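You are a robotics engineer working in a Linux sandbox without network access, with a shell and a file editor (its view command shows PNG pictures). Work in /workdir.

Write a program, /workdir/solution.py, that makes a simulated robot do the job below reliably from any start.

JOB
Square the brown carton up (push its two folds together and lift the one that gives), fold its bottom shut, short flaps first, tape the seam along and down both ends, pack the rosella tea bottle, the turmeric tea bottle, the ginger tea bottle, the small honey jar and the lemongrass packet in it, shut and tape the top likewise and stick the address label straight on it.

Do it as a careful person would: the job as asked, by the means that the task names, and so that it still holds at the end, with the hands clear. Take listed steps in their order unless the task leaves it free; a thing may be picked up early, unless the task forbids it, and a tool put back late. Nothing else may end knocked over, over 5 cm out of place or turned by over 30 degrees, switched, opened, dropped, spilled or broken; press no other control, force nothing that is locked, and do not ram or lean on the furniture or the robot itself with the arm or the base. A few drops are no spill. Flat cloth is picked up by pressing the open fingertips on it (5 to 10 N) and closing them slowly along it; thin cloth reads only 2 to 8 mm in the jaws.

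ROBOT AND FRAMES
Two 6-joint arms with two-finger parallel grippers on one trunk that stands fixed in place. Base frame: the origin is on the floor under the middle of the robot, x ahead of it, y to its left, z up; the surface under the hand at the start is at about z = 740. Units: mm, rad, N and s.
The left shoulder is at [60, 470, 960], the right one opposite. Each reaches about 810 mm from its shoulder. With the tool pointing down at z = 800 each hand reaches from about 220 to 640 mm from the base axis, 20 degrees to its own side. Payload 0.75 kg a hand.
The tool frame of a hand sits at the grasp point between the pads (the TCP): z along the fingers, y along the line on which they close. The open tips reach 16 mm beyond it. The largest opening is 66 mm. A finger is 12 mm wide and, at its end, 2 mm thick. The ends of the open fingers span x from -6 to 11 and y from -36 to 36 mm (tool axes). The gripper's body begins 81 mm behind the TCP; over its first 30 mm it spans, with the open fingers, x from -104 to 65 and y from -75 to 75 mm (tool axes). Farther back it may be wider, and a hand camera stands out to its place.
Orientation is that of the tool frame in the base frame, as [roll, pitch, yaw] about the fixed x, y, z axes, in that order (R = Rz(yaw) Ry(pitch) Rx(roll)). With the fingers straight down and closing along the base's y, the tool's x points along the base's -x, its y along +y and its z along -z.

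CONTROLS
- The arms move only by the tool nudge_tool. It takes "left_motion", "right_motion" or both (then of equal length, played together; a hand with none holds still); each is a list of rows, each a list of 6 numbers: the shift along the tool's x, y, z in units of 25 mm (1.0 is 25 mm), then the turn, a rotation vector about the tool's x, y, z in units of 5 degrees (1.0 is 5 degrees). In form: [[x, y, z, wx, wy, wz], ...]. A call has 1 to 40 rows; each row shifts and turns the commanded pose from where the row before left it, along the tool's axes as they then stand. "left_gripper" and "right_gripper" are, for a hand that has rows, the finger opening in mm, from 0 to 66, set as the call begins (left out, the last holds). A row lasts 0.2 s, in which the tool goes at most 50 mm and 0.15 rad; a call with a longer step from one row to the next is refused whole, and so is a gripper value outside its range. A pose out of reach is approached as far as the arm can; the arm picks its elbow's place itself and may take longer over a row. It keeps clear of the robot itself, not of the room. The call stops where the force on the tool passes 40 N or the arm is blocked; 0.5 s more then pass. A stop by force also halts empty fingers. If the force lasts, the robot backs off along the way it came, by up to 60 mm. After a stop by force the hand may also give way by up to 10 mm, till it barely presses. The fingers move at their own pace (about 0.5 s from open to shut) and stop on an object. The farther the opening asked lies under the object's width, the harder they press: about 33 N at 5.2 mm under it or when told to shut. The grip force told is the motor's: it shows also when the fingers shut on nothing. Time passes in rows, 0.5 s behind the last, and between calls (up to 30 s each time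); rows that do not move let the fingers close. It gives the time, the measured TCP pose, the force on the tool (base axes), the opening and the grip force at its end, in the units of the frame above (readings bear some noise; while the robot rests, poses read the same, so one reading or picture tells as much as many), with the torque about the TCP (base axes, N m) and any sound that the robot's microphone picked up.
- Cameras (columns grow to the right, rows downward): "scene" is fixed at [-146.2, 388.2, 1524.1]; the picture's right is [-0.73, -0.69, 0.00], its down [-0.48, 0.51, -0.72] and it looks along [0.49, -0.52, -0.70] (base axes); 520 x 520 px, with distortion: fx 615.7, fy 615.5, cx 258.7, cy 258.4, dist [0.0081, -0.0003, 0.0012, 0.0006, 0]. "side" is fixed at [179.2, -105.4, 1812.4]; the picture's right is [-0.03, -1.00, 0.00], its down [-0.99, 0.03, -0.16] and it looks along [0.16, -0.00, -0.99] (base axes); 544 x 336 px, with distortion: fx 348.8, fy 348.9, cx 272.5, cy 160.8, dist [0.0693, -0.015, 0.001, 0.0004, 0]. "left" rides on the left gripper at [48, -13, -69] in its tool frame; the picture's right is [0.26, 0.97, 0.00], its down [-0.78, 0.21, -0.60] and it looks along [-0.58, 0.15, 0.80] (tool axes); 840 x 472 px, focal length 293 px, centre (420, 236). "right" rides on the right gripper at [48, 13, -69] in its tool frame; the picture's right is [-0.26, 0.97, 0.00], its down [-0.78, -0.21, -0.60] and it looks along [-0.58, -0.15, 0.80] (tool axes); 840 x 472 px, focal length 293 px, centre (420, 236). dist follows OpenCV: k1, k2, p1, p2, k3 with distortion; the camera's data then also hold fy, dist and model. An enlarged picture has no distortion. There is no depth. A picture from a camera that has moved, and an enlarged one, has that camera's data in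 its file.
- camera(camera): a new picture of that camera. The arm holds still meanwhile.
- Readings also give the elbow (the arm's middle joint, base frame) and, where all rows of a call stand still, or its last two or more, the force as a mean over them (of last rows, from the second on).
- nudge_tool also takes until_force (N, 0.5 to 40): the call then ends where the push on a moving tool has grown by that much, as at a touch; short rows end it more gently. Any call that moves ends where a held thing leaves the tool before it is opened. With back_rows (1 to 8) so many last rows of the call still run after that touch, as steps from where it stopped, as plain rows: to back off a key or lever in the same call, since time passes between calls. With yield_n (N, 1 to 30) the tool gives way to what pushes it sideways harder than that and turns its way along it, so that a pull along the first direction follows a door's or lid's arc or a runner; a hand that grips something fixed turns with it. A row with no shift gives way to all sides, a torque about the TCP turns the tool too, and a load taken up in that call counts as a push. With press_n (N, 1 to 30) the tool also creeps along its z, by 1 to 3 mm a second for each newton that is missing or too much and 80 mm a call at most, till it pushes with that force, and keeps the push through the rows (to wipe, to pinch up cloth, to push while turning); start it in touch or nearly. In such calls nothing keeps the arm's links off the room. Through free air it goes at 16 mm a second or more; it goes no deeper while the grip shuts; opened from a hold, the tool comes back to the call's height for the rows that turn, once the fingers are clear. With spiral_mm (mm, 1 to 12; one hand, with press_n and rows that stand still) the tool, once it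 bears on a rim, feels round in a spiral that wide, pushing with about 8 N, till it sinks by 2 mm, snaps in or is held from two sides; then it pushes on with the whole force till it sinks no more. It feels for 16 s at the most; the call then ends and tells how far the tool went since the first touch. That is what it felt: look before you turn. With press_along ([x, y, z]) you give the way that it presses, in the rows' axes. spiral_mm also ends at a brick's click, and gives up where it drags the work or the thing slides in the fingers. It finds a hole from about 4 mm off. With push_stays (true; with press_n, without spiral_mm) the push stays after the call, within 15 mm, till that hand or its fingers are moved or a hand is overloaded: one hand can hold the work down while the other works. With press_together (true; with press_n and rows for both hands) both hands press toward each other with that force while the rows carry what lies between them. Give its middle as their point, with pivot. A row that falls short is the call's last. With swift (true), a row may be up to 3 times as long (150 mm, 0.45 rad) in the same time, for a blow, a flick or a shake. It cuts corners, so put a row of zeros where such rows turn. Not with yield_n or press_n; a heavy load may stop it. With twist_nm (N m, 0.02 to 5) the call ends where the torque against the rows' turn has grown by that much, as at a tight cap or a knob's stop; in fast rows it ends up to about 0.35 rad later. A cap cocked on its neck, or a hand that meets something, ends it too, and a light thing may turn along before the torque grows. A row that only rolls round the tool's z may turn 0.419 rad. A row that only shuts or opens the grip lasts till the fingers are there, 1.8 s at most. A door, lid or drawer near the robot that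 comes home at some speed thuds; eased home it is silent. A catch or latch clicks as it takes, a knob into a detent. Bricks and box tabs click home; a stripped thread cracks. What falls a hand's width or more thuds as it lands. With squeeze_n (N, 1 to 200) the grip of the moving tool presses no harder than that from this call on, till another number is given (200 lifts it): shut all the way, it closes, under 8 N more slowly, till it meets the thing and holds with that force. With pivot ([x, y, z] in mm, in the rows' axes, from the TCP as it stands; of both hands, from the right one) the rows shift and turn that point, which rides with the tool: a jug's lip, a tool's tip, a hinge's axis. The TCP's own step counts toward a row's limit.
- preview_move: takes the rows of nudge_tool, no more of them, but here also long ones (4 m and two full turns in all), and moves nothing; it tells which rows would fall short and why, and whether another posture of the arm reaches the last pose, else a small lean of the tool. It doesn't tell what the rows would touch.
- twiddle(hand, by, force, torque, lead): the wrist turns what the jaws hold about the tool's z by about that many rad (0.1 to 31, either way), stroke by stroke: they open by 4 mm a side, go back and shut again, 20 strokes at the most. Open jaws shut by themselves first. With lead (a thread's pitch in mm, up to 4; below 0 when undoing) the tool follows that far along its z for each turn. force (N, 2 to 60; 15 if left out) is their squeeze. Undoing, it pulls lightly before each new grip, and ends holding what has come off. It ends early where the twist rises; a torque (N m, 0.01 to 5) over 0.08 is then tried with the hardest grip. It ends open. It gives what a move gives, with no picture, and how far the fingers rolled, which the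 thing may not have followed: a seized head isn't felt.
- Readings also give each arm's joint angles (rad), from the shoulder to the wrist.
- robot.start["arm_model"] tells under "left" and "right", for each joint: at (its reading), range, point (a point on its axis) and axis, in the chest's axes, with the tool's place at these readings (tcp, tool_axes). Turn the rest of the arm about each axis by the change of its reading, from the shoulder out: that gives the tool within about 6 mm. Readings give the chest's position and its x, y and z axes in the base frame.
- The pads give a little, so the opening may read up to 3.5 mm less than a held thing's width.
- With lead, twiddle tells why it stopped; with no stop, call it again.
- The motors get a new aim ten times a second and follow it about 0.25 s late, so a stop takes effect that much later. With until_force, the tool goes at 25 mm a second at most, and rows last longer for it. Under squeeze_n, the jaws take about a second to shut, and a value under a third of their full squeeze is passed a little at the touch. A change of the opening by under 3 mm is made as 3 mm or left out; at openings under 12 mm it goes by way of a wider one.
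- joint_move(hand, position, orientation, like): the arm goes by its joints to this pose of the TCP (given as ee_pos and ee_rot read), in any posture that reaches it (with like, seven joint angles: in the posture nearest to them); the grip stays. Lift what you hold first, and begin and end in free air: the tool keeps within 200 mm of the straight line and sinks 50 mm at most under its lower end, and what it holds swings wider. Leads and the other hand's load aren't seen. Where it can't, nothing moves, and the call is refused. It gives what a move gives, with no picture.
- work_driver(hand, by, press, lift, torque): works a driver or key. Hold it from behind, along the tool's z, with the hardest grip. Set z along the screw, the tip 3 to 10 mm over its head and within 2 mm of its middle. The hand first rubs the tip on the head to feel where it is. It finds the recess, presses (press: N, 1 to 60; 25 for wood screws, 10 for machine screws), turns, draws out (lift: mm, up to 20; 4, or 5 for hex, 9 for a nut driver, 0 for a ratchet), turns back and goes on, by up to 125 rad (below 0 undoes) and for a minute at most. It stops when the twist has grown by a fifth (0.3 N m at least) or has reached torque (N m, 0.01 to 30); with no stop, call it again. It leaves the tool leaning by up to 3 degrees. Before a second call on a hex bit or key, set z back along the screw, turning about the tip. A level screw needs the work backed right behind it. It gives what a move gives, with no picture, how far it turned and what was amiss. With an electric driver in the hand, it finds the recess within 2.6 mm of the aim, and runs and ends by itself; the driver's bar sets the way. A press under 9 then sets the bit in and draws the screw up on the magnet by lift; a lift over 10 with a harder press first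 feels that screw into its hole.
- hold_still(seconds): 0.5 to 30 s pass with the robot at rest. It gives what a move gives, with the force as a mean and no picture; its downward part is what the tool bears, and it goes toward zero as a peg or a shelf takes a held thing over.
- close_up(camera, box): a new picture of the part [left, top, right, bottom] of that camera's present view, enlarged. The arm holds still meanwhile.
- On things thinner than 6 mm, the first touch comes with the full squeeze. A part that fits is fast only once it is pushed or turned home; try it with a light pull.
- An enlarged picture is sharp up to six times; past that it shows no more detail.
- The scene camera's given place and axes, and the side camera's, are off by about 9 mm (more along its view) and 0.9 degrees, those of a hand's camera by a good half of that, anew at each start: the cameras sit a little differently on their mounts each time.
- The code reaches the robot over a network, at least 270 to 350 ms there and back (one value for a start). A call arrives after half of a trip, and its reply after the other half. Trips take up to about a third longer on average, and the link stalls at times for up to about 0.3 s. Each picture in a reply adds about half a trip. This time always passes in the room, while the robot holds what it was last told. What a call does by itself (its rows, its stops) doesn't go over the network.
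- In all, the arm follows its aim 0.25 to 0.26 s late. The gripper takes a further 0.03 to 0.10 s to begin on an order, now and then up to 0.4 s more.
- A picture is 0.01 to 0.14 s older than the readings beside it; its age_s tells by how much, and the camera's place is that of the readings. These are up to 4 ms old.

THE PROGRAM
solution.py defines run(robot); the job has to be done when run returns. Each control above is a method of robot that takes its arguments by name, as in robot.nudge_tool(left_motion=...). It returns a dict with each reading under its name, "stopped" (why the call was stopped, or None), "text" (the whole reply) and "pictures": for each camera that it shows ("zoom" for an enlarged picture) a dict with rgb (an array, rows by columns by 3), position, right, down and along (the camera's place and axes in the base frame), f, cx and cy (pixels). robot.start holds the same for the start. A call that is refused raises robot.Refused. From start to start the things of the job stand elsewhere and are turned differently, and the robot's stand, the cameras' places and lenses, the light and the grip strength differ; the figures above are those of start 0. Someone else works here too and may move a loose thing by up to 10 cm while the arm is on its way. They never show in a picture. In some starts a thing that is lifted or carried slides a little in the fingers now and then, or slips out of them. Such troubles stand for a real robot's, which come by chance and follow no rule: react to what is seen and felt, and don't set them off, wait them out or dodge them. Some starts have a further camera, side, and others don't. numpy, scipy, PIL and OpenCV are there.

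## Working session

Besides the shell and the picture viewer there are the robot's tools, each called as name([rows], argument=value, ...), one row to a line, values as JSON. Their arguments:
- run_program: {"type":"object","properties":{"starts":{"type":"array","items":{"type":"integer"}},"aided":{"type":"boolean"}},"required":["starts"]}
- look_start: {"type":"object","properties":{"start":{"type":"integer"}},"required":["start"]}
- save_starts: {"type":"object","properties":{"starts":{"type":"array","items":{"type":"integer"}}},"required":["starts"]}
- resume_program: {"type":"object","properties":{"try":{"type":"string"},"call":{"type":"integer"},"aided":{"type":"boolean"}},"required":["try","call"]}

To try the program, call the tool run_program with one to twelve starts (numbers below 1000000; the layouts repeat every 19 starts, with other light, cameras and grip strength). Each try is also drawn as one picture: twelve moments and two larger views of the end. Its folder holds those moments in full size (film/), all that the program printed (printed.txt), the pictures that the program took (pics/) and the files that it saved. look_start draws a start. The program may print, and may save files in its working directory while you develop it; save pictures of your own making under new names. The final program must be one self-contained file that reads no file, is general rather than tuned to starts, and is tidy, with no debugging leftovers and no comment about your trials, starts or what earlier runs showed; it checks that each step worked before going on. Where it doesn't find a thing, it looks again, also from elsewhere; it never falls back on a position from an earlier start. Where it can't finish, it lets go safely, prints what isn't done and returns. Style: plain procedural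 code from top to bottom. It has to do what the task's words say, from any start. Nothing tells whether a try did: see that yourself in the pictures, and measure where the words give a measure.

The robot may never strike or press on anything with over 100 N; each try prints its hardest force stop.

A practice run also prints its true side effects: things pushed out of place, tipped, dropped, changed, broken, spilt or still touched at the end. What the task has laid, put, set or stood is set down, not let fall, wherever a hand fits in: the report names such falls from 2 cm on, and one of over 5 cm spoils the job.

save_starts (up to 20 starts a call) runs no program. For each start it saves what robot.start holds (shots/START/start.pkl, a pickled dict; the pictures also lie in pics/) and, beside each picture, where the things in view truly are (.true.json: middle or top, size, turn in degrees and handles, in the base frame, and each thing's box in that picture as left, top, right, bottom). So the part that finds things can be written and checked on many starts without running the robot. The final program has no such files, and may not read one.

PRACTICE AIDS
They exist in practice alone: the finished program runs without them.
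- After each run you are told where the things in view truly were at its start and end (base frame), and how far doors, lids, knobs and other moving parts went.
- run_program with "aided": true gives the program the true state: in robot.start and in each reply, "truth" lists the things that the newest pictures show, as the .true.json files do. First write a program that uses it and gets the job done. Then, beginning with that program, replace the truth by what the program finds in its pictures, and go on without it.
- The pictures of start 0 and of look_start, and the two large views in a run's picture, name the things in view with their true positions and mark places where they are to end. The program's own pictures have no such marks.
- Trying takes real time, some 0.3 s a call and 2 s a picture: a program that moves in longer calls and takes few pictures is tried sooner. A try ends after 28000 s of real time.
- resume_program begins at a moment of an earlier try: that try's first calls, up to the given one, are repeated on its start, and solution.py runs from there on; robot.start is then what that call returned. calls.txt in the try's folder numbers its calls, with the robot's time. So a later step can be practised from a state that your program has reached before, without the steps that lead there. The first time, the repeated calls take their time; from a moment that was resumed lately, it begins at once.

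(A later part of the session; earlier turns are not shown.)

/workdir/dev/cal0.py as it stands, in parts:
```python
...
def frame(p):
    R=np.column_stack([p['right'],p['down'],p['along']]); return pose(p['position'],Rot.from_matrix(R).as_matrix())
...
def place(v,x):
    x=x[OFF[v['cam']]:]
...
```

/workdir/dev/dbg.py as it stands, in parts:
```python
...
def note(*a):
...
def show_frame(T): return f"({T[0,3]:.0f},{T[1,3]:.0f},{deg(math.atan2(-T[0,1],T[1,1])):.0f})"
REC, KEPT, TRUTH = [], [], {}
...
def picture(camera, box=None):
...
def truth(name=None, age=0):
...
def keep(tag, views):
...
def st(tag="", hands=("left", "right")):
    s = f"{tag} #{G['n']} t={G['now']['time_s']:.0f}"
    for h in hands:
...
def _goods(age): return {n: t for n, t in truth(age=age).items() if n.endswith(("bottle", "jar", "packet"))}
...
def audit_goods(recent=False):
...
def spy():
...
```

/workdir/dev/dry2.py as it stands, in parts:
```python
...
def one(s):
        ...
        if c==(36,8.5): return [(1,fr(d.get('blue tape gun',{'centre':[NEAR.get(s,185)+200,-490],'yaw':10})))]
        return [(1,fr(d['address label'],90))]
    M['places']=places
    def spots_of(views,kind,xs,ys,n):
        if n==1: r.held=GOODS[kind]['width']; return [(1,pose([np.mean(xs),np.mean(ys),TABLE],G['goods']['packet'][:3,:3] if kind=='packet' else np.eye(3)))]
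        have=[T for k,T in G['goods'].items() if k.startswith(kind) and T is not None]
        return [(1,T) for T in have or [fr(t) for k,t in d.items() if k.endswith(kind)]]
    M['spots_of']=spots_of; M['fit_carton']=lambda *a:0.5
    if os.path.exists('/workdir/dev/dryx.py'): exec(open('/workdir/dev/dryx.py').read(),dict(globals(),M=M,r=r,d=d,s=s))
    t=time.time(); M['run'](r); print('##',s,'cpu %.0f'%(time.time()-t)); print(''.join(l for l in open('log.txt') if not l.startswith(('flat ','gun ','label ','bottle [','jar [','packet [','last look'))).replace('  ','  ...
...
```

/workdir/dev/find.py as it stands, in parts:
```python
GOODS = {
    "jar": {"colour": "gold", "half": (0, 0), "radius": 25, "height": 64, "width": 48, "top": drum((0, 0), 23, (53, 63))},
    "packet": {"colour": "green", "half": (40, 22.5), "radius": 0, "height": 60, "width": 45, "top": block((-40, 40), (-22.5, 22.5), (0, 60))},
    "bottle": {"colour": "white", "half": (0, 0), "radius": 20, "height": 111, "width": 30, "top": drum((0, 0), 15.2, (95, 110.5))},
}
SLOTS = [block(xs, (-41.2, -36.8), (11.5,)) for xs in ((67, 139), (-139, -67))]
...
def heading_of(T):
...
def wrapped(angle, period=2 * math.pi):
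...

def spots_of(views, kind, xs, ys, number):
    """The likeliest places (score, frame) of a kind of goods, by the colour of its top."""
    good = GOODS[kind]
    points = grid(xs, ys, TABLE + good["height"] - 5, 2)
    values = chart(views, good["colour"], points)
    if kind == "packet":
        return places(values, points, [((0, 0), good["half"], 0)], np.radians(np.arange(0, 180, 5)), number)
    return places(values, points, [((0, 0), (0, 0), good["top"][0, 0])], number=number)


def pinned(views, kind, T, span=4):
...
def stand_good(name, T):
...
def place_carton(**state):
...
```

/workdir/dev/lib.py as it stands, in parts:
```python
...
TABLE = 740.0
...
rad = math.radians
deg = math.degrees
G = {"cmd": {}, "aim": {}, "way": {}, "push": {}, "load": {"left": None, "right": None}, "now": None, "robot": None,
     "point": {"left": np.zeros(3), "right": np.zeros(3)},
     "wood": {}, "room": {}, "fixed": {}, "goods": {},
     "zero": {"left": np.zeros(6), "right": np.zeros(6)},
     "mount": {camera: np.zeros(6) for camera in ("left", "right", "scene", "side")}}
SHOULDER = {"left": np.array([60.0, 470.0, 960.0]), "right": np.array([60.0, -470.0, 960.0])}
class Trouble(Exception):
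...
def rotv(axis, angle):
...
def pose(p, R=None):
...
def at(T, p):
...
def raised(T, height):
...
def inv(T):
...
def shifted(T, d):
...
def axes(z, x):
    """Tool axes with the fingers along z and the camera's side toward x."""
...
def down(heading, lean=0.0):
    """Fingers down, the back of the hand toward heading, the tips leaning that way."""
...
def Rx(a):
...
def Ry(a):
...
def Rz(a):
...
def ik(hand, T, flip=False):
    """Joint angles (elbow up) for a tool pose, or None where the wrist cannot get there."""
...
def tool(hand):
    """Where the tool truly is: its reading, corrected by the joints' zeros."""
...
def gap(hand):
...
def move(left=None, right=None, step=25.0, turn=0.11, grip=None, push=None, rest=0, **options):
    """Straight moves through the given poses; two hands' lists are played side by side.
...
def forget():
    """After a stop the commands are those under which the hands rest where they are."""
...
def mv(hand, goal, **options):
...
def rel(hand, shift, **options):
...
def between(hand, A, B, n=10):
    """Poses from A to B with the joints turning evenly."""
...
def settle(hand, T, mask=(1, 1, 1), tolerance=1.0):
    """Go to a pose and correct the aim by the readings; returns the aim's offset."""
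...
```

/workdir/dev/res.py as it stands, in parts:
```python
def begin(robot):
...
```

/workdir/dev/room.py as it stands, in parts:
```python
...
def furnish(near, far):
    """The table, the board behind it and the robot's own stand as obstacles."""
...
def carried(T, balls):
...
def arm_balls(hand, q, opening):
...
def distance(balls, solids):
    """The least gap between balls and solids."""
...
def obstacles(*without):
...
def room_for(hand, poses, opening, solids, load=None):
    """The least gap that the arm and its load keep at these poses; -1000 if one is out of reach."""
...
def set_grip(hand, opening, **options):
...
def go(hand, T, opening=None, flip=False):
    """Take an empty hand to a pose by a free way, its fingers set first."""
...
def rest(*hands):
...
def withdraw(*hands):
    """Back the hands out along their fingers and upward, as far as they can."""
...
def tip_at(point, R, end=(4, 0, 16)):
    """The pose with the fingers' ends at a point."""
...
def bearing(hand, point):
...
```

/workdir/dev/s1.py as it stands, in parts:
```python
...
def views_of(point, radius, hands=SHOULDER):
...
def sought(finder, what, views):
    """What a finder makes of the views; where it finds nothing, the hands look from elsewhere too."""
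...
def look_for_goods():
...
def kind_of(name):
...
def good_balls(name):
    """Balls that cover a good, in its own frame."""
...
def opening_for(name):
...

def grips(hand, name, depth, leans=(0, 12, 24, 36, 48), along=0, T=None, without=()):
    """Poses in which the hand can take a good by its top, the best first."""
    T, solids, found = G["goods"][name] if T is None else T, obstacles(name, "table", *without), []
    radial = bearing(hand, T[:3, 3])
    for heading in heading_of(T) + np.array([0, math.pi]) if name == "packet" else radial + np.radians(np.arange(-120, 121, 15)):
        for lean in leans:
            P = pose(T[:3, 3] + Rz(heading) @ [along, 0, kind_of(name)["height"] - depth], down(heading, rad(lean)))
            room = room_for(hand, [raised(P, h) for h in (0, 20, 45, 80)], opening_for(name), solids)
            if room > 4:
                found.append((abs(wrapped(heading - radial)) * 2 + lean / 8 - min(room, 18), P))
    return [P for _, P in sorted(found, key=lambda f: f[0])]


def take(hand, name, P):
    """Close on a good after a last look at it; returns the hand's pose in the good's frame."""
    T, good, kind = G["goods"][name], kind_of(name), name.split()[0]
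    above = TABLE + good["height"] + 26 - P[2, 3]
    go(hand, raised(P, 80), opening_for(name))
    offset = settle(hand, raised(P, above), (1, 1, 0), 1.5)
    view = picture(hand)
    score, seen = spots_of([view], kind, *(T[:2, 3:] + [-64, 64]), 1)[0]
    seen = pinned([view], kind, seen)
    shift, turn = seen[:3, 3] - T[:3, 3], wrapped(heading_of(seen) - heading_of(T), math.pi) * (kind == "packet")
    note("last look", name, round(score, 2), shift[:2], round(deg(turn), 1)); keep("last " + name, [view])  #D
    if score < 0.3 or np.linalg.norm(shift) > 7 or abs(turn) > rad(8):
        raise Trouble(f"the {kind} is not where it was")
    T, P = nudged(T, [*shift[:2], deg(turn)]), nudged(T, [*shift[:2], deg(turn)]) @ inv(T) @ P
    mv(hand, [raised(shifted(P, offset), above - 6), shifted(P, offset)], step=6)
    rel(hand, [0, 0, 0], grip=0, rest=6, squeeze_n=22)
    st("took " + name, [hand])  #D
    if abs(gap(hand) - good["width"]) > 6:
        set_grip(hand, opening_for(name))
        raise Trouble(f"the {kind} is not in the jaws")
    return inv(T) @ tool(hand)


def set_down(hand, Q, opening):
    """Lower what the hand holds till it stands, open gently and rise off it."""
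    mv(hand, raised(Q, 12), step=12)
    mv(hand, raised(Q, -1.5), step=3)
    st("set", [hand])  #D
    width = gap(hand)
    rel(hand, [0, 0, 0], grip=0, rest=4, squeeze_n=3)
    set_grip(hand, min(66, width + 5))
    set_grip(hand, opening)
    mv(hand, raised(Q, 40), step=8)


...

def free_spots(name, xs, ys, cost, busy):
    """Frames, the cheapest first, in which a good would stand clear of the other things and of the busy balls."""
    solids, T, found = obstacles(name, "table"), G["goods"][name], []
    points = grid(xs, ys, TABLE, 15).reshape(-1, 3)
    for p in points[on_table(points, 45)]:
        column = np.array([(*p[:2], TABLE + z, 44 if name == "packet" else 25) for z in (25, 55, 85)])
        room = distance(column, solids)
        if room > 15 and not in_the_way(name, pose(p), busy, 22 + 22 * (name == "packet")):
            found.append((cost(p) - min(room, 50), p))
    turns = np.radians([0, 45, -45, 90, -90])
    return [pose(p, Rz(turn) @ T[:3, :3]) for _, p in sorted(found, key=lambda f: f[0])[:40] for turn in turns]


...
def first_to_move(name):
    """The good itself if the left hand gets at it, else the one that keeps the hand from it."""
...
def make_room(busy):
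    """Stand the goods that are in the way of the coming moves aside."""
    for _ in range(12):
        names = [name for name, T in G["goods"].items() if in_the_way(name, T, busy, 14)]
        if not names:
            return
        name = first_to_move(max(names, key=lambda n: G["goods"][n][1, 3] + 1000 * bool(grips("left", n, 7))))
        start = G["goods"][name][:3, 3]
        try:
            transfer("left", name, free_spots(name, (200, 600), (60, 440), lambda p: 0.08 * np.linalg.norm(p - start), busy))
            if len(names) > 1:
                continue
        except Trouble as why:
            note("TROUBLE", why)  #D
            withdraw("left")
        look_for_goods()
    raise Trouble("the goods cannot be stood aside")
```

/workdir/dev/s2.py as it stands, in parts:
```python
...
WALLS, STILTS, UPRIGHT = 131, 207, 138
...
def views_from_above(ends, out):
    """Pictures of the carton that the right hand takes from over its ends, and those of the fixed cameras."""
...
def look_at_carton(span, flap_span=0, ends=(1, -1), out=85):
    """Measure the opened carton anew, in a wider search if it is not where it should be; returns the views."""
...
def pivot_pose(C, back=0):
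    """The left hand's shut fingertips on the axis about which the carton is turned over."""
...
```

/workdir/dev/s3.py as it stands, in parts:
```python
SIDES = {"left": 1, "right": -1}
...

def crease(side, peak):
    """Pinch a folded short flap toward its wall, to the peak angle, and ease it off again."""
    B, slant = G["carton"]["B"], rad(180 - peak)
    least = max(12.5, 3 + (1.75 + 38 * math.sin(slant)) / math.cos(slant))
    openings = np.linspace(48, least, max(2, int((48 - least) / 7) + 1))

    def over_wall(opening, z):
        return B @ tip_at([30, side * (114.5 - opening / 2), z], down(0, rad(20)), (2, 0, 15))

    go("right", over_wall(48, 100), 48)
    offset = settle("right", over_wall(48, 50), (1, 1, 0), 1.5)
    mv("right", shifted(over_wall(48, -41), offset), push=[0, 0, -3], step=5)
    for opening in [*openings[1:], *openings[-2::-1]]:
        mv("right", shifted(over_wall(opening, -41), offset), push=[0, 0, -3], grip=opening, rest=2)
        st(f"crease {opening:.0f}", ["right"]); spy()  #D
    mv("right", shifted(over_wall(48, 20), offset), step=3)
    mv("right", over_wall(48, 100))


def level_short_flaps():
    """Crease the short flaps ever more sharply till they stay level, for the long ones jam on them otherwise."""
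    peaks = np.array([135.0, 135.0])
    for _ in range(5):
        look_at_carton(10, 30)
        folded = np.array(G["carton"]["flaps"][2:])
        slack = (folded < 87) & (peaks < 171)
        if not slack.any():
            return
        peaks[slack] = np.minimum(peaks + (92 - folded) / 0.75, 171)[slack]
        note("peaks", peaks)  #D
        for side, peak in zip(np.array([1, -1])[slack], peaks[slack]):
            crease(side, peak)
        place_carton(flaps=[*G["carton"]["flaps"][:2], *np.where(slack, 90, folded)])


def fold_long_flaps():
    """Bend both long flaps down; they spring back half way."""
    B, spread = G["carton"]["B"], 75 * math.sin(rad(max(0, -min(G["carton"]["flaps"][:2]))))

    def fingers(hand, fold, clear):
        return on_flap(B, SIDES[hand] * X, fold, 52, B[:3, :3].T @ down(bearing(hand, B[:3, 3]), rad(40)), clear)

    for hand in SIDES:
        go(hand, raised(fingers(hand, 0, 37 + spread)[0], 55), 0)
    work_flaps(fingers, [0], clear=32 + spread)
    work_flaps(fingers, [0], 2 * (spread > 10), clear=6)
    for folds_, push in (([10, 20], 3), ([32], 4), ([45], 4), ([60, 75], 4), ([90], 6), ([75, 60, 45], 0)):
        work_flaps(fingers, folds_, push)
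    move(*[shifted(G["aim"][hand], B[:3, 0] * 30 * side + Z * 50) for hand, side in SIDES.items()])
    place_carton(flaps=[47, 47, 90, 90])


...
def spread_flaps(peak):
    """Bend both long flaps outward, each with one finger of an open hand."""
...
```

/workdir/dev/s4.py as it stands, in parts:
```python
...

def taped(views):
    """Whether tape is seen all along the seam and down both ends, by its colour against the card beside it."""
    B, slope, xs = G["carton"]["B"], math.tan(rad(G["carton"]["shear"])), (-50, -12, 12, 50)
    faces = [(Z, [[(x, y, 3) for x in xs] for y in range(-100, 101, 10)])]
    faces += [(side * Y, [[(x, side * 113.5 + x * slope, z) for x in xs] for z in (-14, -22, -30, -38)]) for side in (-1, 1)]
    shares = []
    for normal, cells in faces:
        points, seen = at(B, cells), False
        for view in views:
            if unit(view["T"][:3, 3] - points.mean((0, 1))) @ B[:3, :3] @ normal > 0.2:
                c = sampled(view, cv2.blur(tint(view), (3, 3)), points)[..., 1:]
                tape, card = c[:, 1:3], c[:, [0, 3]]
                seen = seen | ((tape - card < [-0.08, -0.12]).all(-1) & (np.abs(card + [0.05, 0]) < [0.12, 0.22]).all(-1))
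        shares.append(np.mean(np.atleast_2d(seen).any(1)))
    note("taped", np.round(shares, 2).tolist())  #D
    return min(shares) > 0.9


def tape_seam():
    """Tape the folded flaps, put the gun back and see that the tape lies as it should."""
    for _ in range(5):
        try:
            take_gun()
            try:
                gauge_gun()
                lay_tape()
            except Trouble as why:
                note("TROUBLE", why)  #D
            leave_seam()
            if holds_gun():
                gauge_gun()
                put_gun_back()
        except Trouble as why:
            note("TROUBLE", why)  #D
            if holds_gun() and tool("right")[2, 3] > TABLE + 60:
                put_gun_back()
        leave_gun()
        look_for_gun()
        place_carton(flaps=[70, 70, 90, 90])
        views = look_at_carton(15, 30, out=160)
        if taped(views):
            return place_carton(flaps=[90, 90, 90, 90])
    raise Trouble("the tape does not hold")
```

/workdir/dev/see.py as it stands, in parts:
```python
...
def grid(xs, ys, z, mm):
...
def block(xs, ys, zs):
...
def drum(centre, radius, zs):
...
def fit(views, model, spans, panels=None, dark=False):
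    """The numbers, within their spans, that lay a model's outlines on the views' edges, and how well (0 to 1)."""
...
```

View /tmp/a.png

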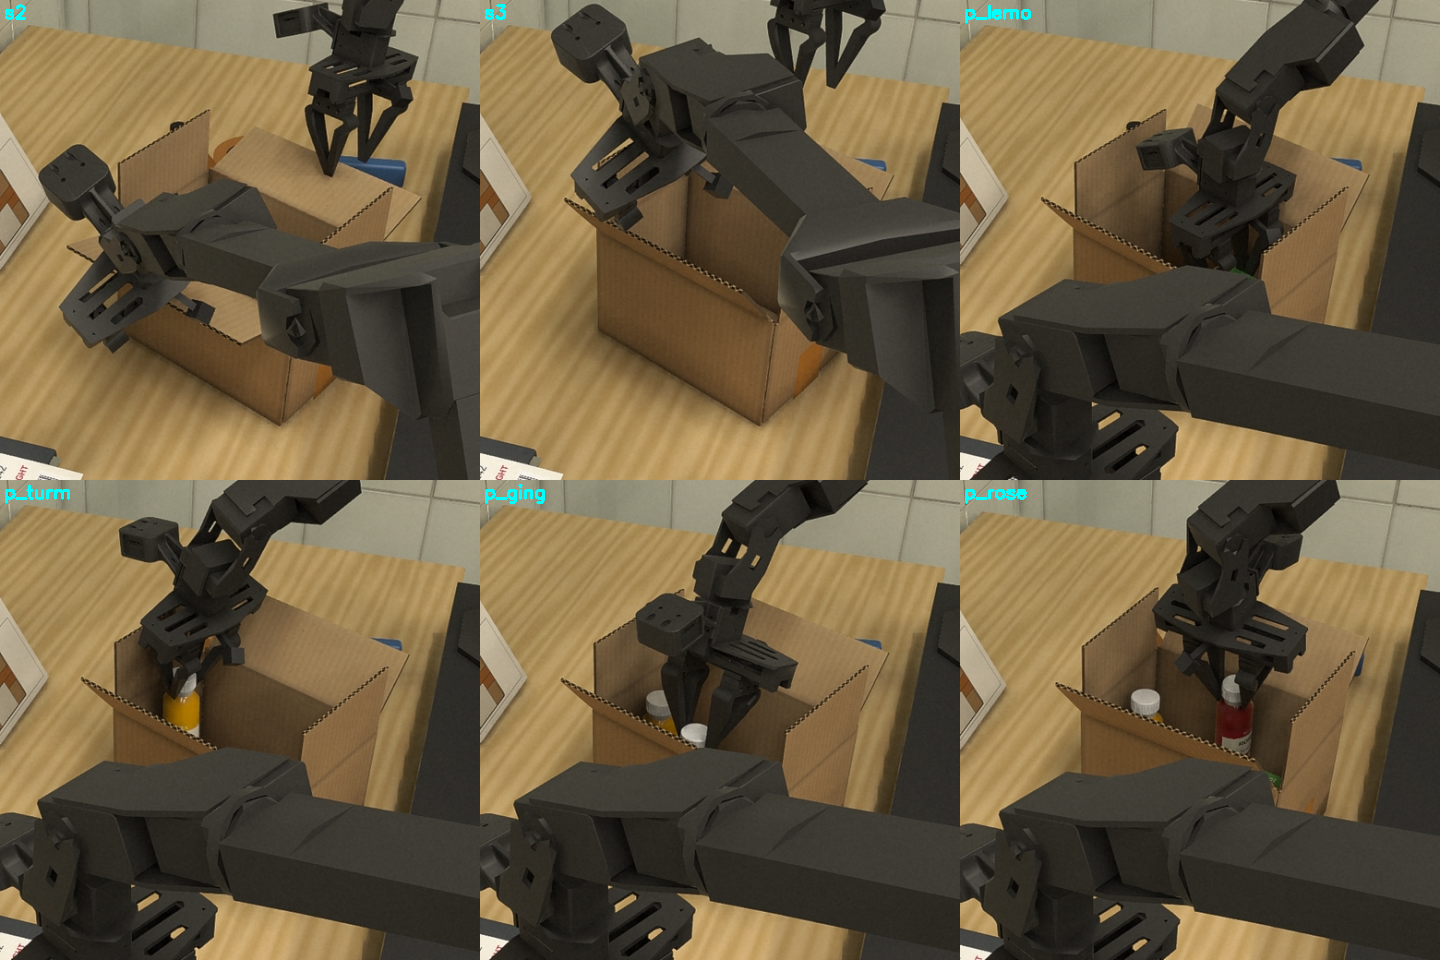

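```bash
cd /workdir/dev && python3 - <<'E'
import re
# crease: start wider, check depth
s=open('s3.py').read()
old=s[s.index('def crease('):s.index('def fold_long_flaps')]
new='''def crease(side, peak):
    """Pinch a folded short flap toward its wall, to the peak angle, and ease it off again; False if the hand stuck."""
    B, slant = G["carton"]["B"], rad(180 - peak)
    least = max(12.5, 3 + (1.75 + 38 * math.sin(slant)) / math.cos(slant))
    openings = np.linspace(48, least, max(2, int((48 - least) / 7) + 1))
    wall = 114.5 * side + 30 * math.tan(rad(G["carton"]["shear"]))

    def over_wall(opening, z):
        return B @ tip_at([30, wall + side * (max(0, opening - 48) - opening / 2), z], down(0, rad(20)), (2, 0, 15))

    go("right", over_wall(55, 100), 55)
    offset = settle("right", over_wall(55, 50), (1, 1, 0), 1.5)
    mv("right", shifted(over_wall(55, -41), offset), push=[0, 0, -3], step=5)
    st("crease down", ["right"])  #D
    deep = (tool("right") - G["aim"]["right"])[2, 3] < 10
    for opening in [*openings, *openings[-2::-1], 55] if deep else []:
        mv("right", shifted(over_wall(opening, -41), offset), push=[0, 0, -3], grip=opening, rest=2)
        st(f"crease {opening:.0f}", ["right"]); spy()  #D
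    mv("right", shifted(over_wall(55, 20), offset), step=3)
    mv("right", over_wall(55, 100))
    return deep


def level_short_flaps():
    """Crease the short flaps ever more sharply till they stay level, for the long ones jam on them otherwise."""
    peaks = {1: 135, -1: 135}
    for _ in range(6):
        look_at_carton(10, 30)
        flaps = dict(zip(peaks, G["carton"]["flaps"][2:]))
        slack = [side for side in peaks if flaps[side] < 87 and peaks[side] < 171]
        if not slack:
            return
        for side in slack:
            peak = min(171, peaks[side] + (92 - flaps[side]) / 0.75)
            note("peak", side, peak)  #D
            if crease(side, peak):
                peaks[side], flaps[side] = peak, 90
        place_carton(flaps=[*G["carton"]["flaps"][:2], *flaps.values()])


'''
open('s3.py','w').write(s.replace(old,new))

s=open('s1.py').read()
old=s[s.index('def set_down('):s.index('def free_spots')]
new='''def holds(hand, name):
    return abs(gap(hand) - kind_of(name)["width"]) < 6


def gauge_good(hand, name, D):
    """The hand's pose in the frame of the good that it carries, measured anew."""
    T, good = tool(hand) @ inv(D), kind_of(name)
    views = views_of(at(T, [0, 0, good["height"] / 2]), 110, [hand]) if holds(hand, name) else []
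    keep("held " + name, views); KEPT[-1]["T"] = T  #D

    def hanging(x):
        return T @ pose(D[:3, 3] + [x[1], 0, x[2]], rotv(D[:3, 1], rad(x[0]))) @ pose(-D[:3, 3])

    x, score = fit(views, lambda x: [at(hanging(x), part) for part in [good["top"], *good["body"]]], (8, 8, 10)) if views else (0, 0)
    note("held", name, x, round(score, 2)); audit_held(name, T, hanging(x) if views else T)  #D
    if not holds(hand, name):
        raise Trouble(f"the {name.split()[0]} slipped from the jaws")
    return inv(hanging(x)) @ tool(hand) if score > 0.4 else D


def set_down(hand, Q, opening):
    """Lower what the hand holds till it stands, open gently and rise off it."""
    Q = shifted(Q, settle(hand, pose([*Q[:2, 3], G["aim"][hand][2, 3] - 6], Q[:3, :3]), (1, 1, 0), 1.5))
    for height, step in ((45, 12), (12, 8), (-1.5, 3)):
        if G["aim"][hand][2, 3] > Q[2, 3] + height:
            mv(hand, raised(Q, height), step=step)
            st(f"set {height}", [hand])  #D
            if tool(hand)[2, 3] > Q[2, 3] + height + 9:
                raise Trouble("something is in the way of setting down")
    width = gap(hand)
    rel(hand, [0, 0, 0], grip=0, rest=4, squeeze_n=3)
    set_grip(hand, min(66, width + 5))
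    set_grip(hand, opening)
    mv(hand, raised(Q, 40), step=8)


def carry(hand, name, P, path, spot, opening):
    """Take a good in pose P, carry it along a path and stand it on a spot; if that fails, it is put back."""
    T, D = G["goods"][name], take(hand, name, P)
    try:
        mv(hand, path[0], step=10)
        mv(hand, path[1:], step=15)
        set_down(hand, spot @ gauge_good(hand, name, D), opening)
    except Trouble:
        st("trouble", [hand]); audit_goods(True)  #D
        nearest = int(np.argmin([np.linalg.norm((C - tool(hand))[:3, 3] * [1, 1, 0.3]) for C in path]))
        mv(hand, path[nearest::-1], step=12)
        if holds(hand, name):
            set_down(hand, T @ gauge_good(hand, name, D), opening_for(name))
        raise
    rel(hand, [0, 0, max(80, (path[-1] - spot @ D)[2, 3] - kind_of(name)["height"]) - 40], step=12)


def carry_path(hand, name, P, spot):
    """The lowest free way on which a good, held in pose P, gets over a spot; None if there is none."""
    T, solids, width = G["goods"][name], obstacles(name, "table"), kind_of(name)["width"]
    Q, load = spot @ inv(T) @ P, carried(inv(P) @ T, good_balls(name))
    if room_for(hand, [raised(Q, h) for h in (0, 20, 45, 80)], opening_for(name), solids) < 6:
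        return None
    need = min(15, room_for(hand, [P], width, solids, load) - 2, room_for(hand, [Q], width, solids, load) - 2)
    for lift in (30, 90, 135):
        path = between(hand, raised(P, lift), raised(Q, lift), 12)
        if room_for(hand, [raised(P, lift / 2)] + path + [raised(Q, lift / 2)], width, solids, load) > need:
            return path
    return None


def transfer_plan(name, spots):
    for P in grips("left", name, 7)[:12]:
        for spot in spots:
            path = carry_path("left", name, P, spot)
            if path:
                return P, path, spot
    return None


def transfer(name, spots):
    """The left hand stands a good on the first of the spots that it can take it to."""
    plan = transfer_plan(name, spots)
    if plan is None:
        raise Trouble(f"no way is free for the {name.split()[0]}")
    note("transfer", name, show_frame(G["goods"][name]), "->", show_frame(plan[2]), "lift", round(plan[1][0][2, 3] - plan[0][2, 3]), "lean", round(deg(math.acos(-plan[0][2, 2]))))  #D
    carry("left", name, *plan, opening_for(name))
    stand_good(name, plan[2])
    audit_goods(True)  #D


'''
s=s.replace(old,new).replace('transfer("left", name, free','transfer(name, free')
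s=s.replace('''    if abs(gap(hand) - good["width"]) > 6:
        set_grip''','''    if not holds(hand, name):
        set_grip''')
open('s1.py','w').write(s)
E
cat > s5.py <<'E'


# Where a good goes in the rim's frame (x, y, floor), and the hand's headings, lean and tilt there (degrees).
BERTHS = {
    "jar": (31, -47, -130.5, (-30, -45), 27, 0),
    "packet": (26, 49, -128, (0,), 20, 12),
    "bottle 1": (49, 0, -134, (0, -15, 15), 18, 0),
    "bottle 2": (0, 0, -134, (-30, -45, -15), 6, 0),
    "bottle 3": (-49, 0, -134, (180, 165, 195), 18, 0),
}


def roll_pose(C, turn, back=0):
    """The right hand's open fingertips astride the axis about which the carton is turned over."""
    angle = -rad(turn + 30)
    return C @ tip_at([-78.5 - back, 0, 0], Rx(angle) @ Ry(rad(12) * math.cos(angle)) @ axes(X, Z), (2, 0, 15))


def clamp(stations, back=0, squeeze=8, **options):
    """Take both hands, with the carton between them, through stations (frame on its axis, turn)."""
    push = stations[-1][0][:3, 0] * squeeze
    move([pivot_pose(C, back) for C, _ in stations], [roll_pose(C, turn, back) for C, turn in stations], push={"left": -push, "right": push}, **options)
    width = (at(tool("left"), (2, 0, 15)) - at(tool("right"), (2, 0, 15))) @ stations[-1][0][:3, 0]
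    st(f"clamp {stations[-1][1]} width {width:.0f}"); spy()  #D
    if squeeze and not 145 < width < 172:
        raise Trouble("the carton is not between the hands")


def roll_over():
    """Lift the carton between both hands, roll it half round and set it on its bottom at the work place."""
    C, high, low = raised(G["carton"]["B"], -92), raised(G["work"], 185), raised(G["work"], 96)
    go("right", raised(roll_pose(C, 0, 18), 120), 66, True)
    go("left", raised(pivot_pose(C, 40), 100), 0)
    clamp([(C, 0)], 14, 0, step=15)
    clamp([(C, 0)], 1, 0, step=6)
    clamp([(C, 0)], rest=4)
    clamp([(raised(C, 30), 0), (high, 0)], step=12)
    for turn in (0, 60, 120):
        clamp([(high, turn + more) for more in range(10, 61, 10)], turn=0.08)
    clamp([(raised(low, 18), 180)], step=15)
    clamp([(low, 180)], step=5)
    clamp([(low, 180)], 0, 0, rest=3)
    clamp([(low, 180)], 20, 0, step=8)
    clamp([(raised(low, 180), 180)], 35, 0)


def turn_over():
    for _ in range(3):
        try:
            roll_over()
            place_carton(B=raised(G["work"], STILTS))
        except Trouble as why:
            note("TROUBLE", why)  #D
            withdraw(*SIDES)
        rest("left")
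        before = dict(G["carton"])
        if tape_shares(views_from_above((1, -1), 85))[0] < 0.4:
            place_carton(B=raised(before["B"], UPRIGHT - STILTS), shear=-before["shear"], flaps=[0, 0, 0, 0], depth=UPRIGHT)
            return look_at_carton(20, 20)
        look_at_carton(25)
    raise Trouble("the carton does not turn over")


def berth_for(name):
    """The frame in the carton, near its berth, in which a good and the hand that sets it down have the most room."""
    x, y, floor, headings, lean, tilt = BERTHS[name]
    B, good, best = G["carton"]["B"], kind_of(name), (-2000, None)
    solids, D = obstacles(name, "table", "inside"), pose([0, 0, good["height"] - 6], down(0, rad(lean)))
    body = np.array([(0, 0, z, good["radius"]) for z in (25, 45, 65)]) if name.startswith("bottle") else None
    for heading in headings:
        for dx, dy, _ in grid((-6, 7), (-12, 13), 0, 2).reshape(-1, 3) if body is not None else [(0, 0, 0)]:
            S = B @ pose([x + dx, y + dy, floor], Rx(rad(tilt)) @ Rz(rad(heading)))
            room = 9 if body is None else distance(carried(S, body), solids) - 0.3 * abs(dx) - 0.1 * abs(dy)
            if room > best[0]:
                hand = room_for("right", [raised(S @ D, h) for h in (0, 30, 60, 90)], good["width"] + 10, solids)
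                best = max(best, (min(room, hand), S), key=lambda b: b[0])
    note("berth", name, round(best[0], 1), at(inv(B), best[1][:3, 3]))  #D
    return best[1], D


def packing_plan(name, T, S, D):
    """The right hand's grip on a good that stands in frame T and its free way up and over the berth S; None if there is none."""
    solids, width, lean = obstacles(name, "table"), kind_of(name)["width"], BERTHS[name][4]
    top, load = G["carton"]["B"][2, 3] + 88, carried(inv(D), good_balls(name))
    over = raised(S @ D, top - S[2, 3])
    for P in grips("right", name, 6, (lean,), T)[:6]:
        for more in (0, 8, 16, 24):
            up = raised(P @ pose([0, 0, 0], Ry(rad(-more))), top - TABLE)
            path = between("right", raised(P, 60), up, 4) + between("right", up, over, 14)[1:]
            if room_for("right", path, width, solids, load) > 6:
                return P, path
    return None


def hand_over_spots(name, S, D):
    """Free spots from which the right hand can pack a good."""
    middle = at(G["carton"]["B"], [190, 110, 0])
    spots = free_spots(name, (215, 480), (-10, 140), lambda p: 0.5 * np.linalg.norm((p - middle)[:2]), [])
    if name == "packet":
        spots = [pose(T[:3, 3], Rz(bearing("right", T[:3, 3]) + rad(turn))) for T in spots[::5] for turn in (0, 20, -20)]
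    found = []
    for T in spots if name == "packet" else spots[::5]:
        if len(found) < 40 and packing_plan(name, T, S, D):
            found += [T] if name == "packet" else [pose(T[:3, 3], Rz(rad(turn)) @ T[:3, :3]) for turn in (0, -45, 45, -90, 90)]
    return found + [T @ pose([0, 0, 0], Rz(math.pi)) for T in found if name == "packet"]


def rename(a, b):
    """Swap the names of two bottles."""
    A, B = G["goods"][a], G["goods"][b]
    stand_good(a, B)
    stand_good(b, A)


def pack_good(name):
    """One step toward packing a good: it is put in, brought to the right hand, or what hinders that is stood aside."""
    S, D = berth_for(name)
    alike = [n for n in G["goods"] if n.split()[0] == name.split()[0]]
    rename(name, min(alike, key=lambda n: G["goods"][n][1, 3] - 1000 * bool(grips("left", n, 7) or grips("right", n, 6, (BERTHS[name][4],)))))
    plan = packing_plan(name, G["goods"][name], S, D)
    if plan:
        rest("left")
        P, path = plan
        G["goods"][name] = pose(G["goods"][name][:3, 3], P[:3, :3] @ D[:3, :3].T)
        note("pack", name, show_frame(G["goods"][name]))  #D
        carry("right", name, P, path, S, 66 if name == "packet" else kind_of(name)["width"] + 9)
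        stand_good(name, pose(S[:3, 3], Rz(heading_of(S))))
        G["packed"][name] = G["goods"].pop(name)
        return look_inside()
    rest("right")
    spots, first = hand_over_spots(name, S, D), first_to_move(name)
    if first == name and not transfer_plan(name, spots):
        first = min(G["goods"], key=lambda n: np.linalg.norm(G["goods"][n][:3, 3] - [300, 60, TABLE]) + 1000 * (n == name))
        first = first_to_move(first)
    elif first == name:
        return transfer(name, spots)
    transfer(first, free_spots(first, (200, 600), (190, 440), lambda p: -0.1 * np.linalg.norm(p - G["goods"][name][:3, 3]), []))


def look_inside():
    """Measure the carton and the goods in it; one that is not seen there has to be sought and packed again."""
    views, B = look_at_carton(10, out=60), G["carton"]["B"]
    for name, T in list(G["packed"].items()):
        score, seen = spots_of(views[:2], name.split()[0], *(T[:2, 3:] + [-44, 45]), 1, T[2, 3])[0]
        seen = pinned(views[:2], name.split()[0], pose([*seen[:2, 3], T[2, 3]], seen[:3, :3]))
        note("inside", name, round(score, 2), at(inv(B), seen[:3, 3])[:2]); audit_packed(name, seen)  #D
        stand_good(name, seen)
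        if score > 0.3:
            G["packed"][name] = G["goods"].pop(name)
        else:
            del G["packed"][name]


def pack():
    """Spread the long flaps and pack the goods, the low ones first."""
    G["packed"] = {}
    for peak in (76, 84):
        if max(G["carton"]["flaps"][:2]) > -22:
            spread_flaps(peak)
            rest("left")
            look_at_carton(12, 25)
    for _ in range(25):
        if not G["goods"]:
            return
        look_for_goods()
        try:
            pack_good(min(G["goods"], key=list(BERTHS).index))
        except Trouble as why:
            note("TROUBLE", why)  #D
            withdraw(*[hand for hand in SIDES if tool(hand)[2, 3] < 960])
            look_inside()
    raise Trouble("the goods cannot all be packed")
E
cat > s6.py <<'E'


def on_label(L, x, z, slope, askew, side):
    """The left hand, its jaws one over the other, with the fingertips at a point of a label's frame."""
    return L @ tip_at([x, 0, z], Ry(rad(slope)) @ Rz(rad(askew)) @ axes(X, side * Y), (2, 0, 15))


def label_place():
    """The frame of the label as it is to lie: along the seam, in the middle of a long flap."""
    return G["carton"]["B"] @ pose([-35, 0, 2.5], Rz(-math.pi / 2))


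def peel_path(L, *hold):
    return [on_label(L, x - 43, z, *hold) for x, z in ((-30, 80), (-30, 0), (0, 0), (-5, 8), (-15, 25), (-35, 55), (-60, 90), (-60, 190))]


def laying_path(L, *hold):
    """The held end swings down about the free end, which sticks first; then the fingers slip off it."""
    arc = [(57 - math.sqrt(99.5 ** 2 - min(z, 62) ** 2), z) for z in (125, 78, 60, 45, 30, 18, 10)]
    return [on_label(L, x, z, 22, *hold) for x, z in arc + [(-41.8 - back, 12) for back in (10, 20, 35, 60)]]


def label_plan():
    """The slope, the angle askew and the camera's side with which the left hand has the most room for the label."""
    solids, best = obstacles("table", "label"), (-2000, None)
    for askew in (0, -15, 15, -30, 30):
        for side in (1, -1):
            room = room_for("left", laying_path(label_place(), askew, side), 0, solids) + 12
            for slope in (20, 30, 40):
                free = min(12, room, room_for("left", peel_path(G["label"], slope, askew, side), 24, solids) + 8)
                best = max(best, (free - abs(askew) / 15 - slope / 10, (slope, askew, side)), key=lambda b: b[0])
    note("label plan", round(best[0], 1), best[1])  #D
    return best[1]


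def take_label(*hold):
    """Pinch the label's free end and peel it off its feeder."""
    path = peel_path(G["label"], *hold)
    go("left", path[0], 24)
    mv("left", raised(path[1], 10), step=15)
    offset = settle("left", path[1])
    mv("left", shifted(path[2], offset), step=4)
    rel("left", [0, 0, 0], grip=0, rest=5, squeeze_n=200)
    st("label gripped", ["left"]); keep("label gripped", [picture("left")])  #D
    mv("left", [shifted(T, offset) for T in path[3:-1]], step=4)
    mv("left", path[-1], step=12)


def press_label(L, x):
    """Press the label down across its width with the right hand's open fingertips."""
    R = down(math.pi, rad(25))
    mv("right", [L @ tip_at([at(inv(L), G["aim"]["right"][:3, 3])[0], 0, 14], R), L @ tip_at([x, 0, 14], R)], step=8)
    mv("right", L @ tip_at([x, 0, 1], R), step=4)
    mv("right", L @ tip_at([x, 0, 0], R), push=[0, 0, -8], rest=3)
    st(f"press {x}"); spy(); audit_label(L)  #D


def lay_label(*hold):
    L = label_place()
    path = laying_path(L, *hold)
    mv("left", between("left", G["aim"]["left"], path[0], 20), step=15)
    offset = settle("left", path[1])
    keep("hanging label", views_of(L[:3, 3], 150, ["left"])); audit_label(L)  #D
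    path = [shifted(T, offset) for T in path]
    mv("left", path[2:7], step=4)
    go("right", L @ tip_at([45, 0, 50], down(math.pi, rad(25))), 44)
    press_label(L, 38)
    press_label(L, 0)
    set_grip("left", 12)
    mv("left", path[7:], step=3)
    rel("left", [-20, 60, 70])
    press_label(L, -38)
    rel("right", [0, 0, 0], rest=2)
    rel("right", [0, 0, 60], step=10)


def stick_label():
    rest()
    G["label"] = sought(find_label, "label", views_of(G["label"][:3, 3], 200))
    hold = label_plan()
    take_label(*hold)
    keep("label taken", views_of(tool("left")[:3, 3], 200, ["left"]))  #D
    lay_label(*hold[1:])
    rest("left")
    views = look_at_carton(10)
    keep("labelled", views); audit_label(label_place())  #D
    rest()


def let_go():
    """Lower whatever a hand still holds till it rests on something, open and draw back."""
    for hand in SHOULDER:
        try:
            forget()
            while 1 < gap(hand) < 55 and G["now"][hand + "_grasp_force"] > 3 and (tool(hand) - G["aim"][hand])[2, 3] < 5:
                rel(hand, [0, 0, -8], step=4)
            G["load"][hand] = None
            set_grip(hand, 66, squeeze_n=200)
            withdraw(hand)
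            rest(hand)
        except Trouble as why:
            print(f"The {hand} hand stays where it is: {why}.")


STEPS = [("finding the things", survey), ("squaring the carton up", square_up), ("standing it up", stand_up),
         ("folding the bottom", fold_flaps), ("taping the bottom", tape_seam), ("turning it over", turn_over), ("packing", pack),
         ("folding the top", fold_flaps), ("taping the top", tape_seam), ("sticking the label on", stick_label)]


def run(robot):
    begin(robot)
    for i, (name, step) in enumerate(STEPS):
        if i < G.get("step", 0) or i > G.get("until", 99): continue  #D
        G["step"] = i; note("==", i, name, G["n"], round(G["now"]["time_s"]))  #D
        try:
            step()
        except Trouble as why:
            note("FAILED", why, G.get("why")); raise  #D
            print(f"Stopped because {why}. Not done: {', '.join(name for name, _ in STEPS[i:])}.")
            return let_go()
    print("The carton is packed, taped and labelled.")
E
python3 - <<'E'
import re
p='/workdir/dev/'
s=open(p+'s1.py').read()
s=s.replace('leans=(0, 12, 24, 36, 48), along=0, T=None','leans=(0, 12, 24, 36, 48), T=None').replace('T[:3, 3] + Rz(heading) @ [along, 0, kind_of(name)["height"] - depth]','T[:3, 3] + Z * (kind_of(name)["height"] - depth)')
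open(p+'s1.py','w').write(s)
s=open(p+'find.py').read()
s=s.replace('''def spots_of(views, kind, xs, ys, number):''','''def spots_of(views, kind, xs, ys, number, floor=TABLE):''').replace('points = grid(xs, ys, TABLE + good["height"] - 5, 2)','points = grid(xs, ys, floor + good["height"] - 5, 2)')
s=s.replace('''"width": 48, "top": drum((0, 0), 23, (53, 63))},''','''"width": 48,
            "top": drum((0, 0), 23, (53, 63)), "body": [drum((0, 0), 25, (1, 46))]},''')
s=s.replace('''"width": 45, "top": block((-40, 40), (-22.5, 22.5), (0, 60))},''','''"width": 45,
               "top": block((-40, 40), (-22.5, 22.5), (0, 60)), "body": []},''')
s=s.replace('''"width": 30, "top": drum((0, 0), 15.2, (95, 110.5))},''','''"width": 30,
               "top": drum((0, 0), 15.2, (95, 110.5)), "body": [drum((0, 0), 19.5, (1, 78))]},''')
open(p+'find.py','w').write(s)
s=open(p+'s4.py').read()
s=s.replace('''def taped(views):
    """Whether tape is seen all along the seam and down both ends, by its colour against the card beside it."""''','''def tape_shares(views):
    """On how much of the seam and of both ends tape is seen, by its colour against the card beside it."""''').replace('    return min(shares) > 0.9\n','    return shares\n').replace('if taped(views):','if min(tape_shares(views)) > 0.9:')
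open(p+'s4.py','w').write(s)
s=open(p+'dbg.py').read()
s+='''def _near(kind, p, age=4):
    ts = [t for n, t in _goods(age).items() if n.endswith(kind)]
    return min(ts, key=lambda t: np.linalg.norm(t["centre"] - p)) if ts else None
def audit_held(name, T0, T):
    c = [0, 0, kind_of(name)["height"] / 2]; t = _near(name.split()[0], at(T, c))
    if t: note("     held off: before", at(inv(T0), t["centre"]) - c, "after", at(inv(T), t["centre"]) - c, "tilt", t.get("tilt"), round(deg(math.acos(min(1, T0[2, 2]))), 1), round(deg(math.acos(min(1, T[2, 2]))), 1))
def audit_packed(name, T):
    c = [0, 0, kind_of(name)["height"] / 2]; t = _near(name.split()[0], at(T, c), 6)
    if t: note("     true", at(inv(G["carton"]["B"]), t["centre"]), "tilt", t.get("tilt"))
def audit_label(L):
    t = truth("address label", 6)
    if t: note("     label", at(inv(L), t["centre"]), "yaw", round(deg(wrapped(rad(t["yaw"] + 90) - heading_of(L), math.pi)), 1), "tilt", t.get("tilt"))
'''
open(p+'dbg.py','w').write(s)
E
cat > dryx.py <<'E'
for k in ('audit_gun','spy','audit_held','audit_packed','audit_label','audit_roller'): M[k]=lambda *a:0
M['KEPT'].append({})
M['fit']=lambda v,m,spans,*a,**k:(np.zeros(len(spans)),0.6)
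_g=M['grip_gun']
def gg(turn): r.held=22; _g(turn)
M['grip_gun']=gg
_p=M['places']
def pl(values,points,shapes,*a,**k):
    if shapes[0][0]==(-88,-17): return [(1,G['gun'])]
    if shapes[0][0]==(36,8.5) and 'gun' in G: return [(1,shifted(G['gun'],[0,0,-29]))]
    return _p(values,points,shapes,*a,**k)
M['places']=pl
_r=M['roll']
M['roll']=lambda *a,**k:(_r(*a,**k),'rip snap')[1]
M['tape_shares']=lambda v:[1,1,1] if G['step']!=5 else [0,0,0]
def sp(views,kind,xs,ys,n,floor=None,_s=M['spots_of']):
    if floor is not None: return [(1,pose([np.mean(xs),np.mean(ys),TABLE],G['packed']['packet'][:3,:3] if kind=='packet' else np.eye(3)))]
    return _s(views,kind,xs,ys,n)
M['spots_of']=sp
M['views_of']=lambda *a,**k:[{}]
M['note']=lambda *a,_n=M['note']: None if a and str(a[0]) in('roll','gauge','held','handle','inside','==','peak','plan','standing room') else _n(*a)
E
echo > e0.py; ./build.sh e0.py && time ./dry2.py 0
```

```text
## 0 cpu 18
transfer jar (338,15,-98) -> (260,90,-98) lift 30 lean 0
transfer bottle 2 (262,-6,-8) -> (260,315,-8) lift 90 lean 0
TROUBLE the right hand cannot reach [ 314. -260. 856.]
FAILED the right hand cannot reach [ 295. -298. 1012.] (0, [0.19, -0.15, 2.76, -1.05, -1.11, 3.07], [0.19, -0.15, 2.76, -1.05, -1.11, 3.07])
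CRASH ['move([pivot_pose(C, back) for C, _ in stations], [roll_pose(C, turn, back) for C, turn in stations], push={"left": -push, "right": push}, **options)', 'raise Trouble(f"the {h} hand cannot reach {np.round(poses[h][-1][:3, 3])}")', 'Trouble: the right hand cannot reach [ 314. -260. 856.]', 'During handling of the above exception, another exception occurred:', 'Traceback (most recent call last):', '_run(robot)', 'step()', 'withdraw(*SIDES)', 'rel(hand, shift, step=10)', 'mv(hand, shifted(G["aim"][hand], shift), **options)', 'move(**{hand: goal}, **options)', 'raise Trouble(f"the {h} hand cannot reach {np.round(poses[h][-1][:3, 3])}")', 'Trouble: the right hand cannot reach [ 295. -298. 1012.]'] (0, [0.19, -0.15, 2.76, -1.05, -1.11, 3.07], [0.19, -0.15, 2.76, -1.05, -1.11, 3.07])
END 263 676
real	0m18.941s
user	0m18.748s
sys	0m0.143s
```

```bash
cd /workdir/dev && cat > t12.py <<'E'
exec(open('kp.py').read())
furnish(185,600)
for wx in (355,385):
  W=pose([wx,-160,TABLE],Rz(rad(68)))
  print(wx)
  for flip in (True,):
    for name,z,t,b in [('start',115+120,0,18),('start',115,0,14),('start',115,0,0)]+[('r',185,t,0) for t in range(-30,211,30)]+[('end',96,180,0),('end',96,180,20),('end',276,180,35)]:
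        T=roll_pose(raised(W,z),t,b); q=ik('right',T,flip)
        print(name,z,t,q.round(2), round(distance(arm_balls('right',q,66),G['room']['stand']),1), round(distance(arm_balls('right',q,66),G['room']['table']),1))
E
python3 t12.py; ./log 57 | head -40
```

```text
355
start 235 0 [ 0.19 -0.15  2.76 -1.05 -1.11  3.07] 43.4 150.1
start 115 0 [ 0.21  0.55  2.73 -0.87 -1.5   2.51] 27.1 30.1
start 115 0 [ 0.28  0.55  2.7  -0.81 -1.49  2.53] 30.9 30.1
r 185 -30 [ 0.22  0.11  2.7  -1.05 -1.18 -2.85] 58.3 95.6
r 185 0 [ 0.28  0.15  2.75 -0.86 -1.25  2.8 ] 41.6 100.1
r 185 30 [ 0.26  0.27  2.75 -0.84 -1.44  2.18] 40.0 114.7
r 185 60 [ 0.2   0.34  2.69 -0.99 -1.51  1.67] 55.6 108.0
r 185 90 [ 0.15  0.29  2.64 -1.14 -1.43  1.25] 72.3 116.7
r 185 120 [ 0.16  0.18  2.64 -1.18 -1.28  0.83] 73.9 144.5
r 185 150 [ 0.23  0.09  2.69 -1.06 -1.17  0.31] 59.4 139.2
r 185 180 [ 0.29  0.13  2.75 -0.86 -1.24 -0.33] 40.8 133.9
r 185 210 [ 0.28  0.26  2.76 -0.83 -1.43 -0.96] 37.5 116.7
end 96 180 [ 0.29  0.63  2.68 -0.8  -1.53 -0.65] 20.0 44.9
end 96 180 [ 0.19  0.64  2.72 -0.89 -1.55 -0.7 ] 13.9 44.9
end 276 180 [ 0.11 -0.39  2.73 -1.26 -1.05  0.23] 56.1 224.9
385
start 235 0 [ 0.16 -0.07  2.66 -1.08 -1.12  3.09] 71.1 150.1
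start 115 0 [ 0.18  0.54  2.63 -0.91 -1.43  2.59] 50.5 30.1
start 115 0 [ 0.24  0.54  2.6  -0.86 -1.41  2.61] 55.0 30.1
r 185 -30 [ 0.19  0.17  2.59 -1.1  -1.17 -2.79] 85.3 95.6
r 185 0 [ 0.24  0.19  2.65 -0.92 -1.22  2.85] 70.5 100.1
r 185 30 [ 0.23  0.3   2.65 -0.89 -1.39  2.25] 69.1 114.7
r 185 60 [ 0.17  0.36  2.59 -1.02 -1.47  1.74] 83.3 108.0
r 185 90 [ 0.13  0.33  2.53 -1.17 -1.4   1.31] 97.8 116.7
r 185 120 [ 0.14  0.23  2.53 -1.22 -1.27  0.89] 99.2 144.5
r 185 150 [ 0.2   0.15  2.59 -1.11 -1.16  0.37] 86.1 139.2
r 185 180 [ 0.24  0.17  2.65 -0.92 -1.21 -0.28] 69.6 133.9
r 185 210 [ 0.24  0.28  2.66 -0.88 -1.39 -0.89] 66.5 116.7
end 96 180 [ 0.24  0.61  2.59 -0.84 -1.45 -0.58] 46.4 44.9
end 96 180 [ 0.16  0.62  2.62 -0.92 -1.47 -0.61] 39.6 44.9
end 276 180 [ 0.09 -0.28  2.64 -1.26 -1.07  0.21] 80.1 224.9
## /workdir/runs/057_start14
[336.3 -124. 947.]
0 t=398 |l [385 -38 875] e=[0. 0. 0.] F=[1 -1 3] g=0 |r [278 -215 880] e=[0. 0. 0.] F=[-1 -1 5] g=66 STOP right hand out of reach, approached as far as the arm can <right hand out of reach, approached as far as the arm can: row 5 (row 5: the arm would meet the robot's body; short by 24.0 mm and 0.0 rad)>
0 t=400 |l [383 -41 877] e=[0. 0. 0.] F=[-4 6 0] g=0 |r [278 -215 880] e=[0. 0. 0.] F=[0 -1 7] g=66 STOP right hand out of reach, approached as far as the arm can <right hand out of reach, approached as far as the arm can: row 1 (row 1: the arm would meet the robot's body; short by 6.0 mm and 0.0 rad)>
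0 t=401 |l [374 -54 882] e=[0. 0. 0.] F=[-5 7 0] g=0 |r [278 -215 880] e=[0. 0. 0.] F=[-1 -2 5] g=66 STOP right hand out of reach, approached as far as the arm can <right hand out of reach, approached as far as the arm can: row 1 (row 1: the arm would meet the robot's body; short by 13.0 mm and 0.017 rad)>
z1 C=[286 -197 881] -31.1/90 bb=90.4 bt=-0.1 fb=90.3 ft=1.3 lb=91.1 lw=87.4 rb=92.3
0 t=404 |l [390 -76 963] e=[5.7 0.7 17.2] F=[5 8 -5] g=0 |r [319 -246 924] e=[-0.9 0.2 -1.9] F=[-5 -8 -8] g=66
z2 C=[322 -228 926] -19.1/86 bb=90.4 bt=0.1 fb=90.3 ft=1 lb=91.1 rb=92.3 rw=87.4
60 t=410 |l [391 -75 964] e=[6.9 1.3 17.8] F=[5 9 -4] g=0 |r [321 -246 926] e=[-0.8 1.7 1.1] F=[-8 -8 3] g=66
z3_000 C=[322 -228 924] -23.1/90 bb=90.3 bt=0.1 fb=90.3 ft=1 lb=91.1 rb=91.7 rw=87.4
120 t=414 |l [390 -76 967] e=[6.5 0.2 21.1] F=[4 8 -3] g=0 |r [321 -245 929] e=[-1.3 2. 0.1] F=[1 -9 -9] g=66
z3_060 C=[327 -227 920] 166.8/83 bb=90.3 bt=0.1 fb=90.3 ft=1 lb=91.1 rb=91 rw=87.4
180 t=420 |l [390 -77 967] e=[5.7 -0.3 21.2] F=[5 8 -2] g=0 |r [321 -246 930] e=[2.9 -0.8 0.9] F=[-1 -9 1] g=66
z3_120 C=[335 -232 924] 160.8/84 bb=90.3 bt=0.1 fb=90.2 ft=1 lb=91.1 lw=87.4 rb=90.5 rw=87.4
180 t=422 |l [393 -78 884] e=[9.1 -1.6 15.6] F=[5 9 4] g=0 |r [317 -246 852] e=[-0.6 -0.3 0.4] F=[-6 -12 4] g=66
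180 t=424 |l [394 -78 869] e=[10.4 -1.3 15.] F=[5 9 3] g=0 |r [318 -245 837] e=[0. -0. 0.3] F=[-5 -12 5] g=66
z4 C=[332 -232 831] 159.8/86 bb=90.3 bt=0.1 fb=90.2 ft=1 lb=91.1 lw=87.4 rb=90 rw=87.4
180 t=426 |l [397 -76 867] e=[12.8 0.8 12.8] F=[2 1 1] g=0 |r [318 -245 838] e=[0. 0.4 0.7] F=[-2 -2 1] g=66
180 t=428 |l [395 -62 870] e=[3.9 -4.4 15.7] F=[7 -10 -4] g=0 |r [313 -261 838] e=[2.7 2.6 1.3] F=[3 2 2] g=66
180 t=430 |l [395 -43 1050] e=[-1.7 1. 16.2] F=[2 -2 -5] g=0 |r [305 -278 1017] e=[0.2 -0.2 0.4] F=[1 0 -5] g=66
z5 C=[334 -236 807] 155.8/90 bt=0.1 fb=90.2 ft=0.9 lw=87.4 rb=90 rw=87.4
```

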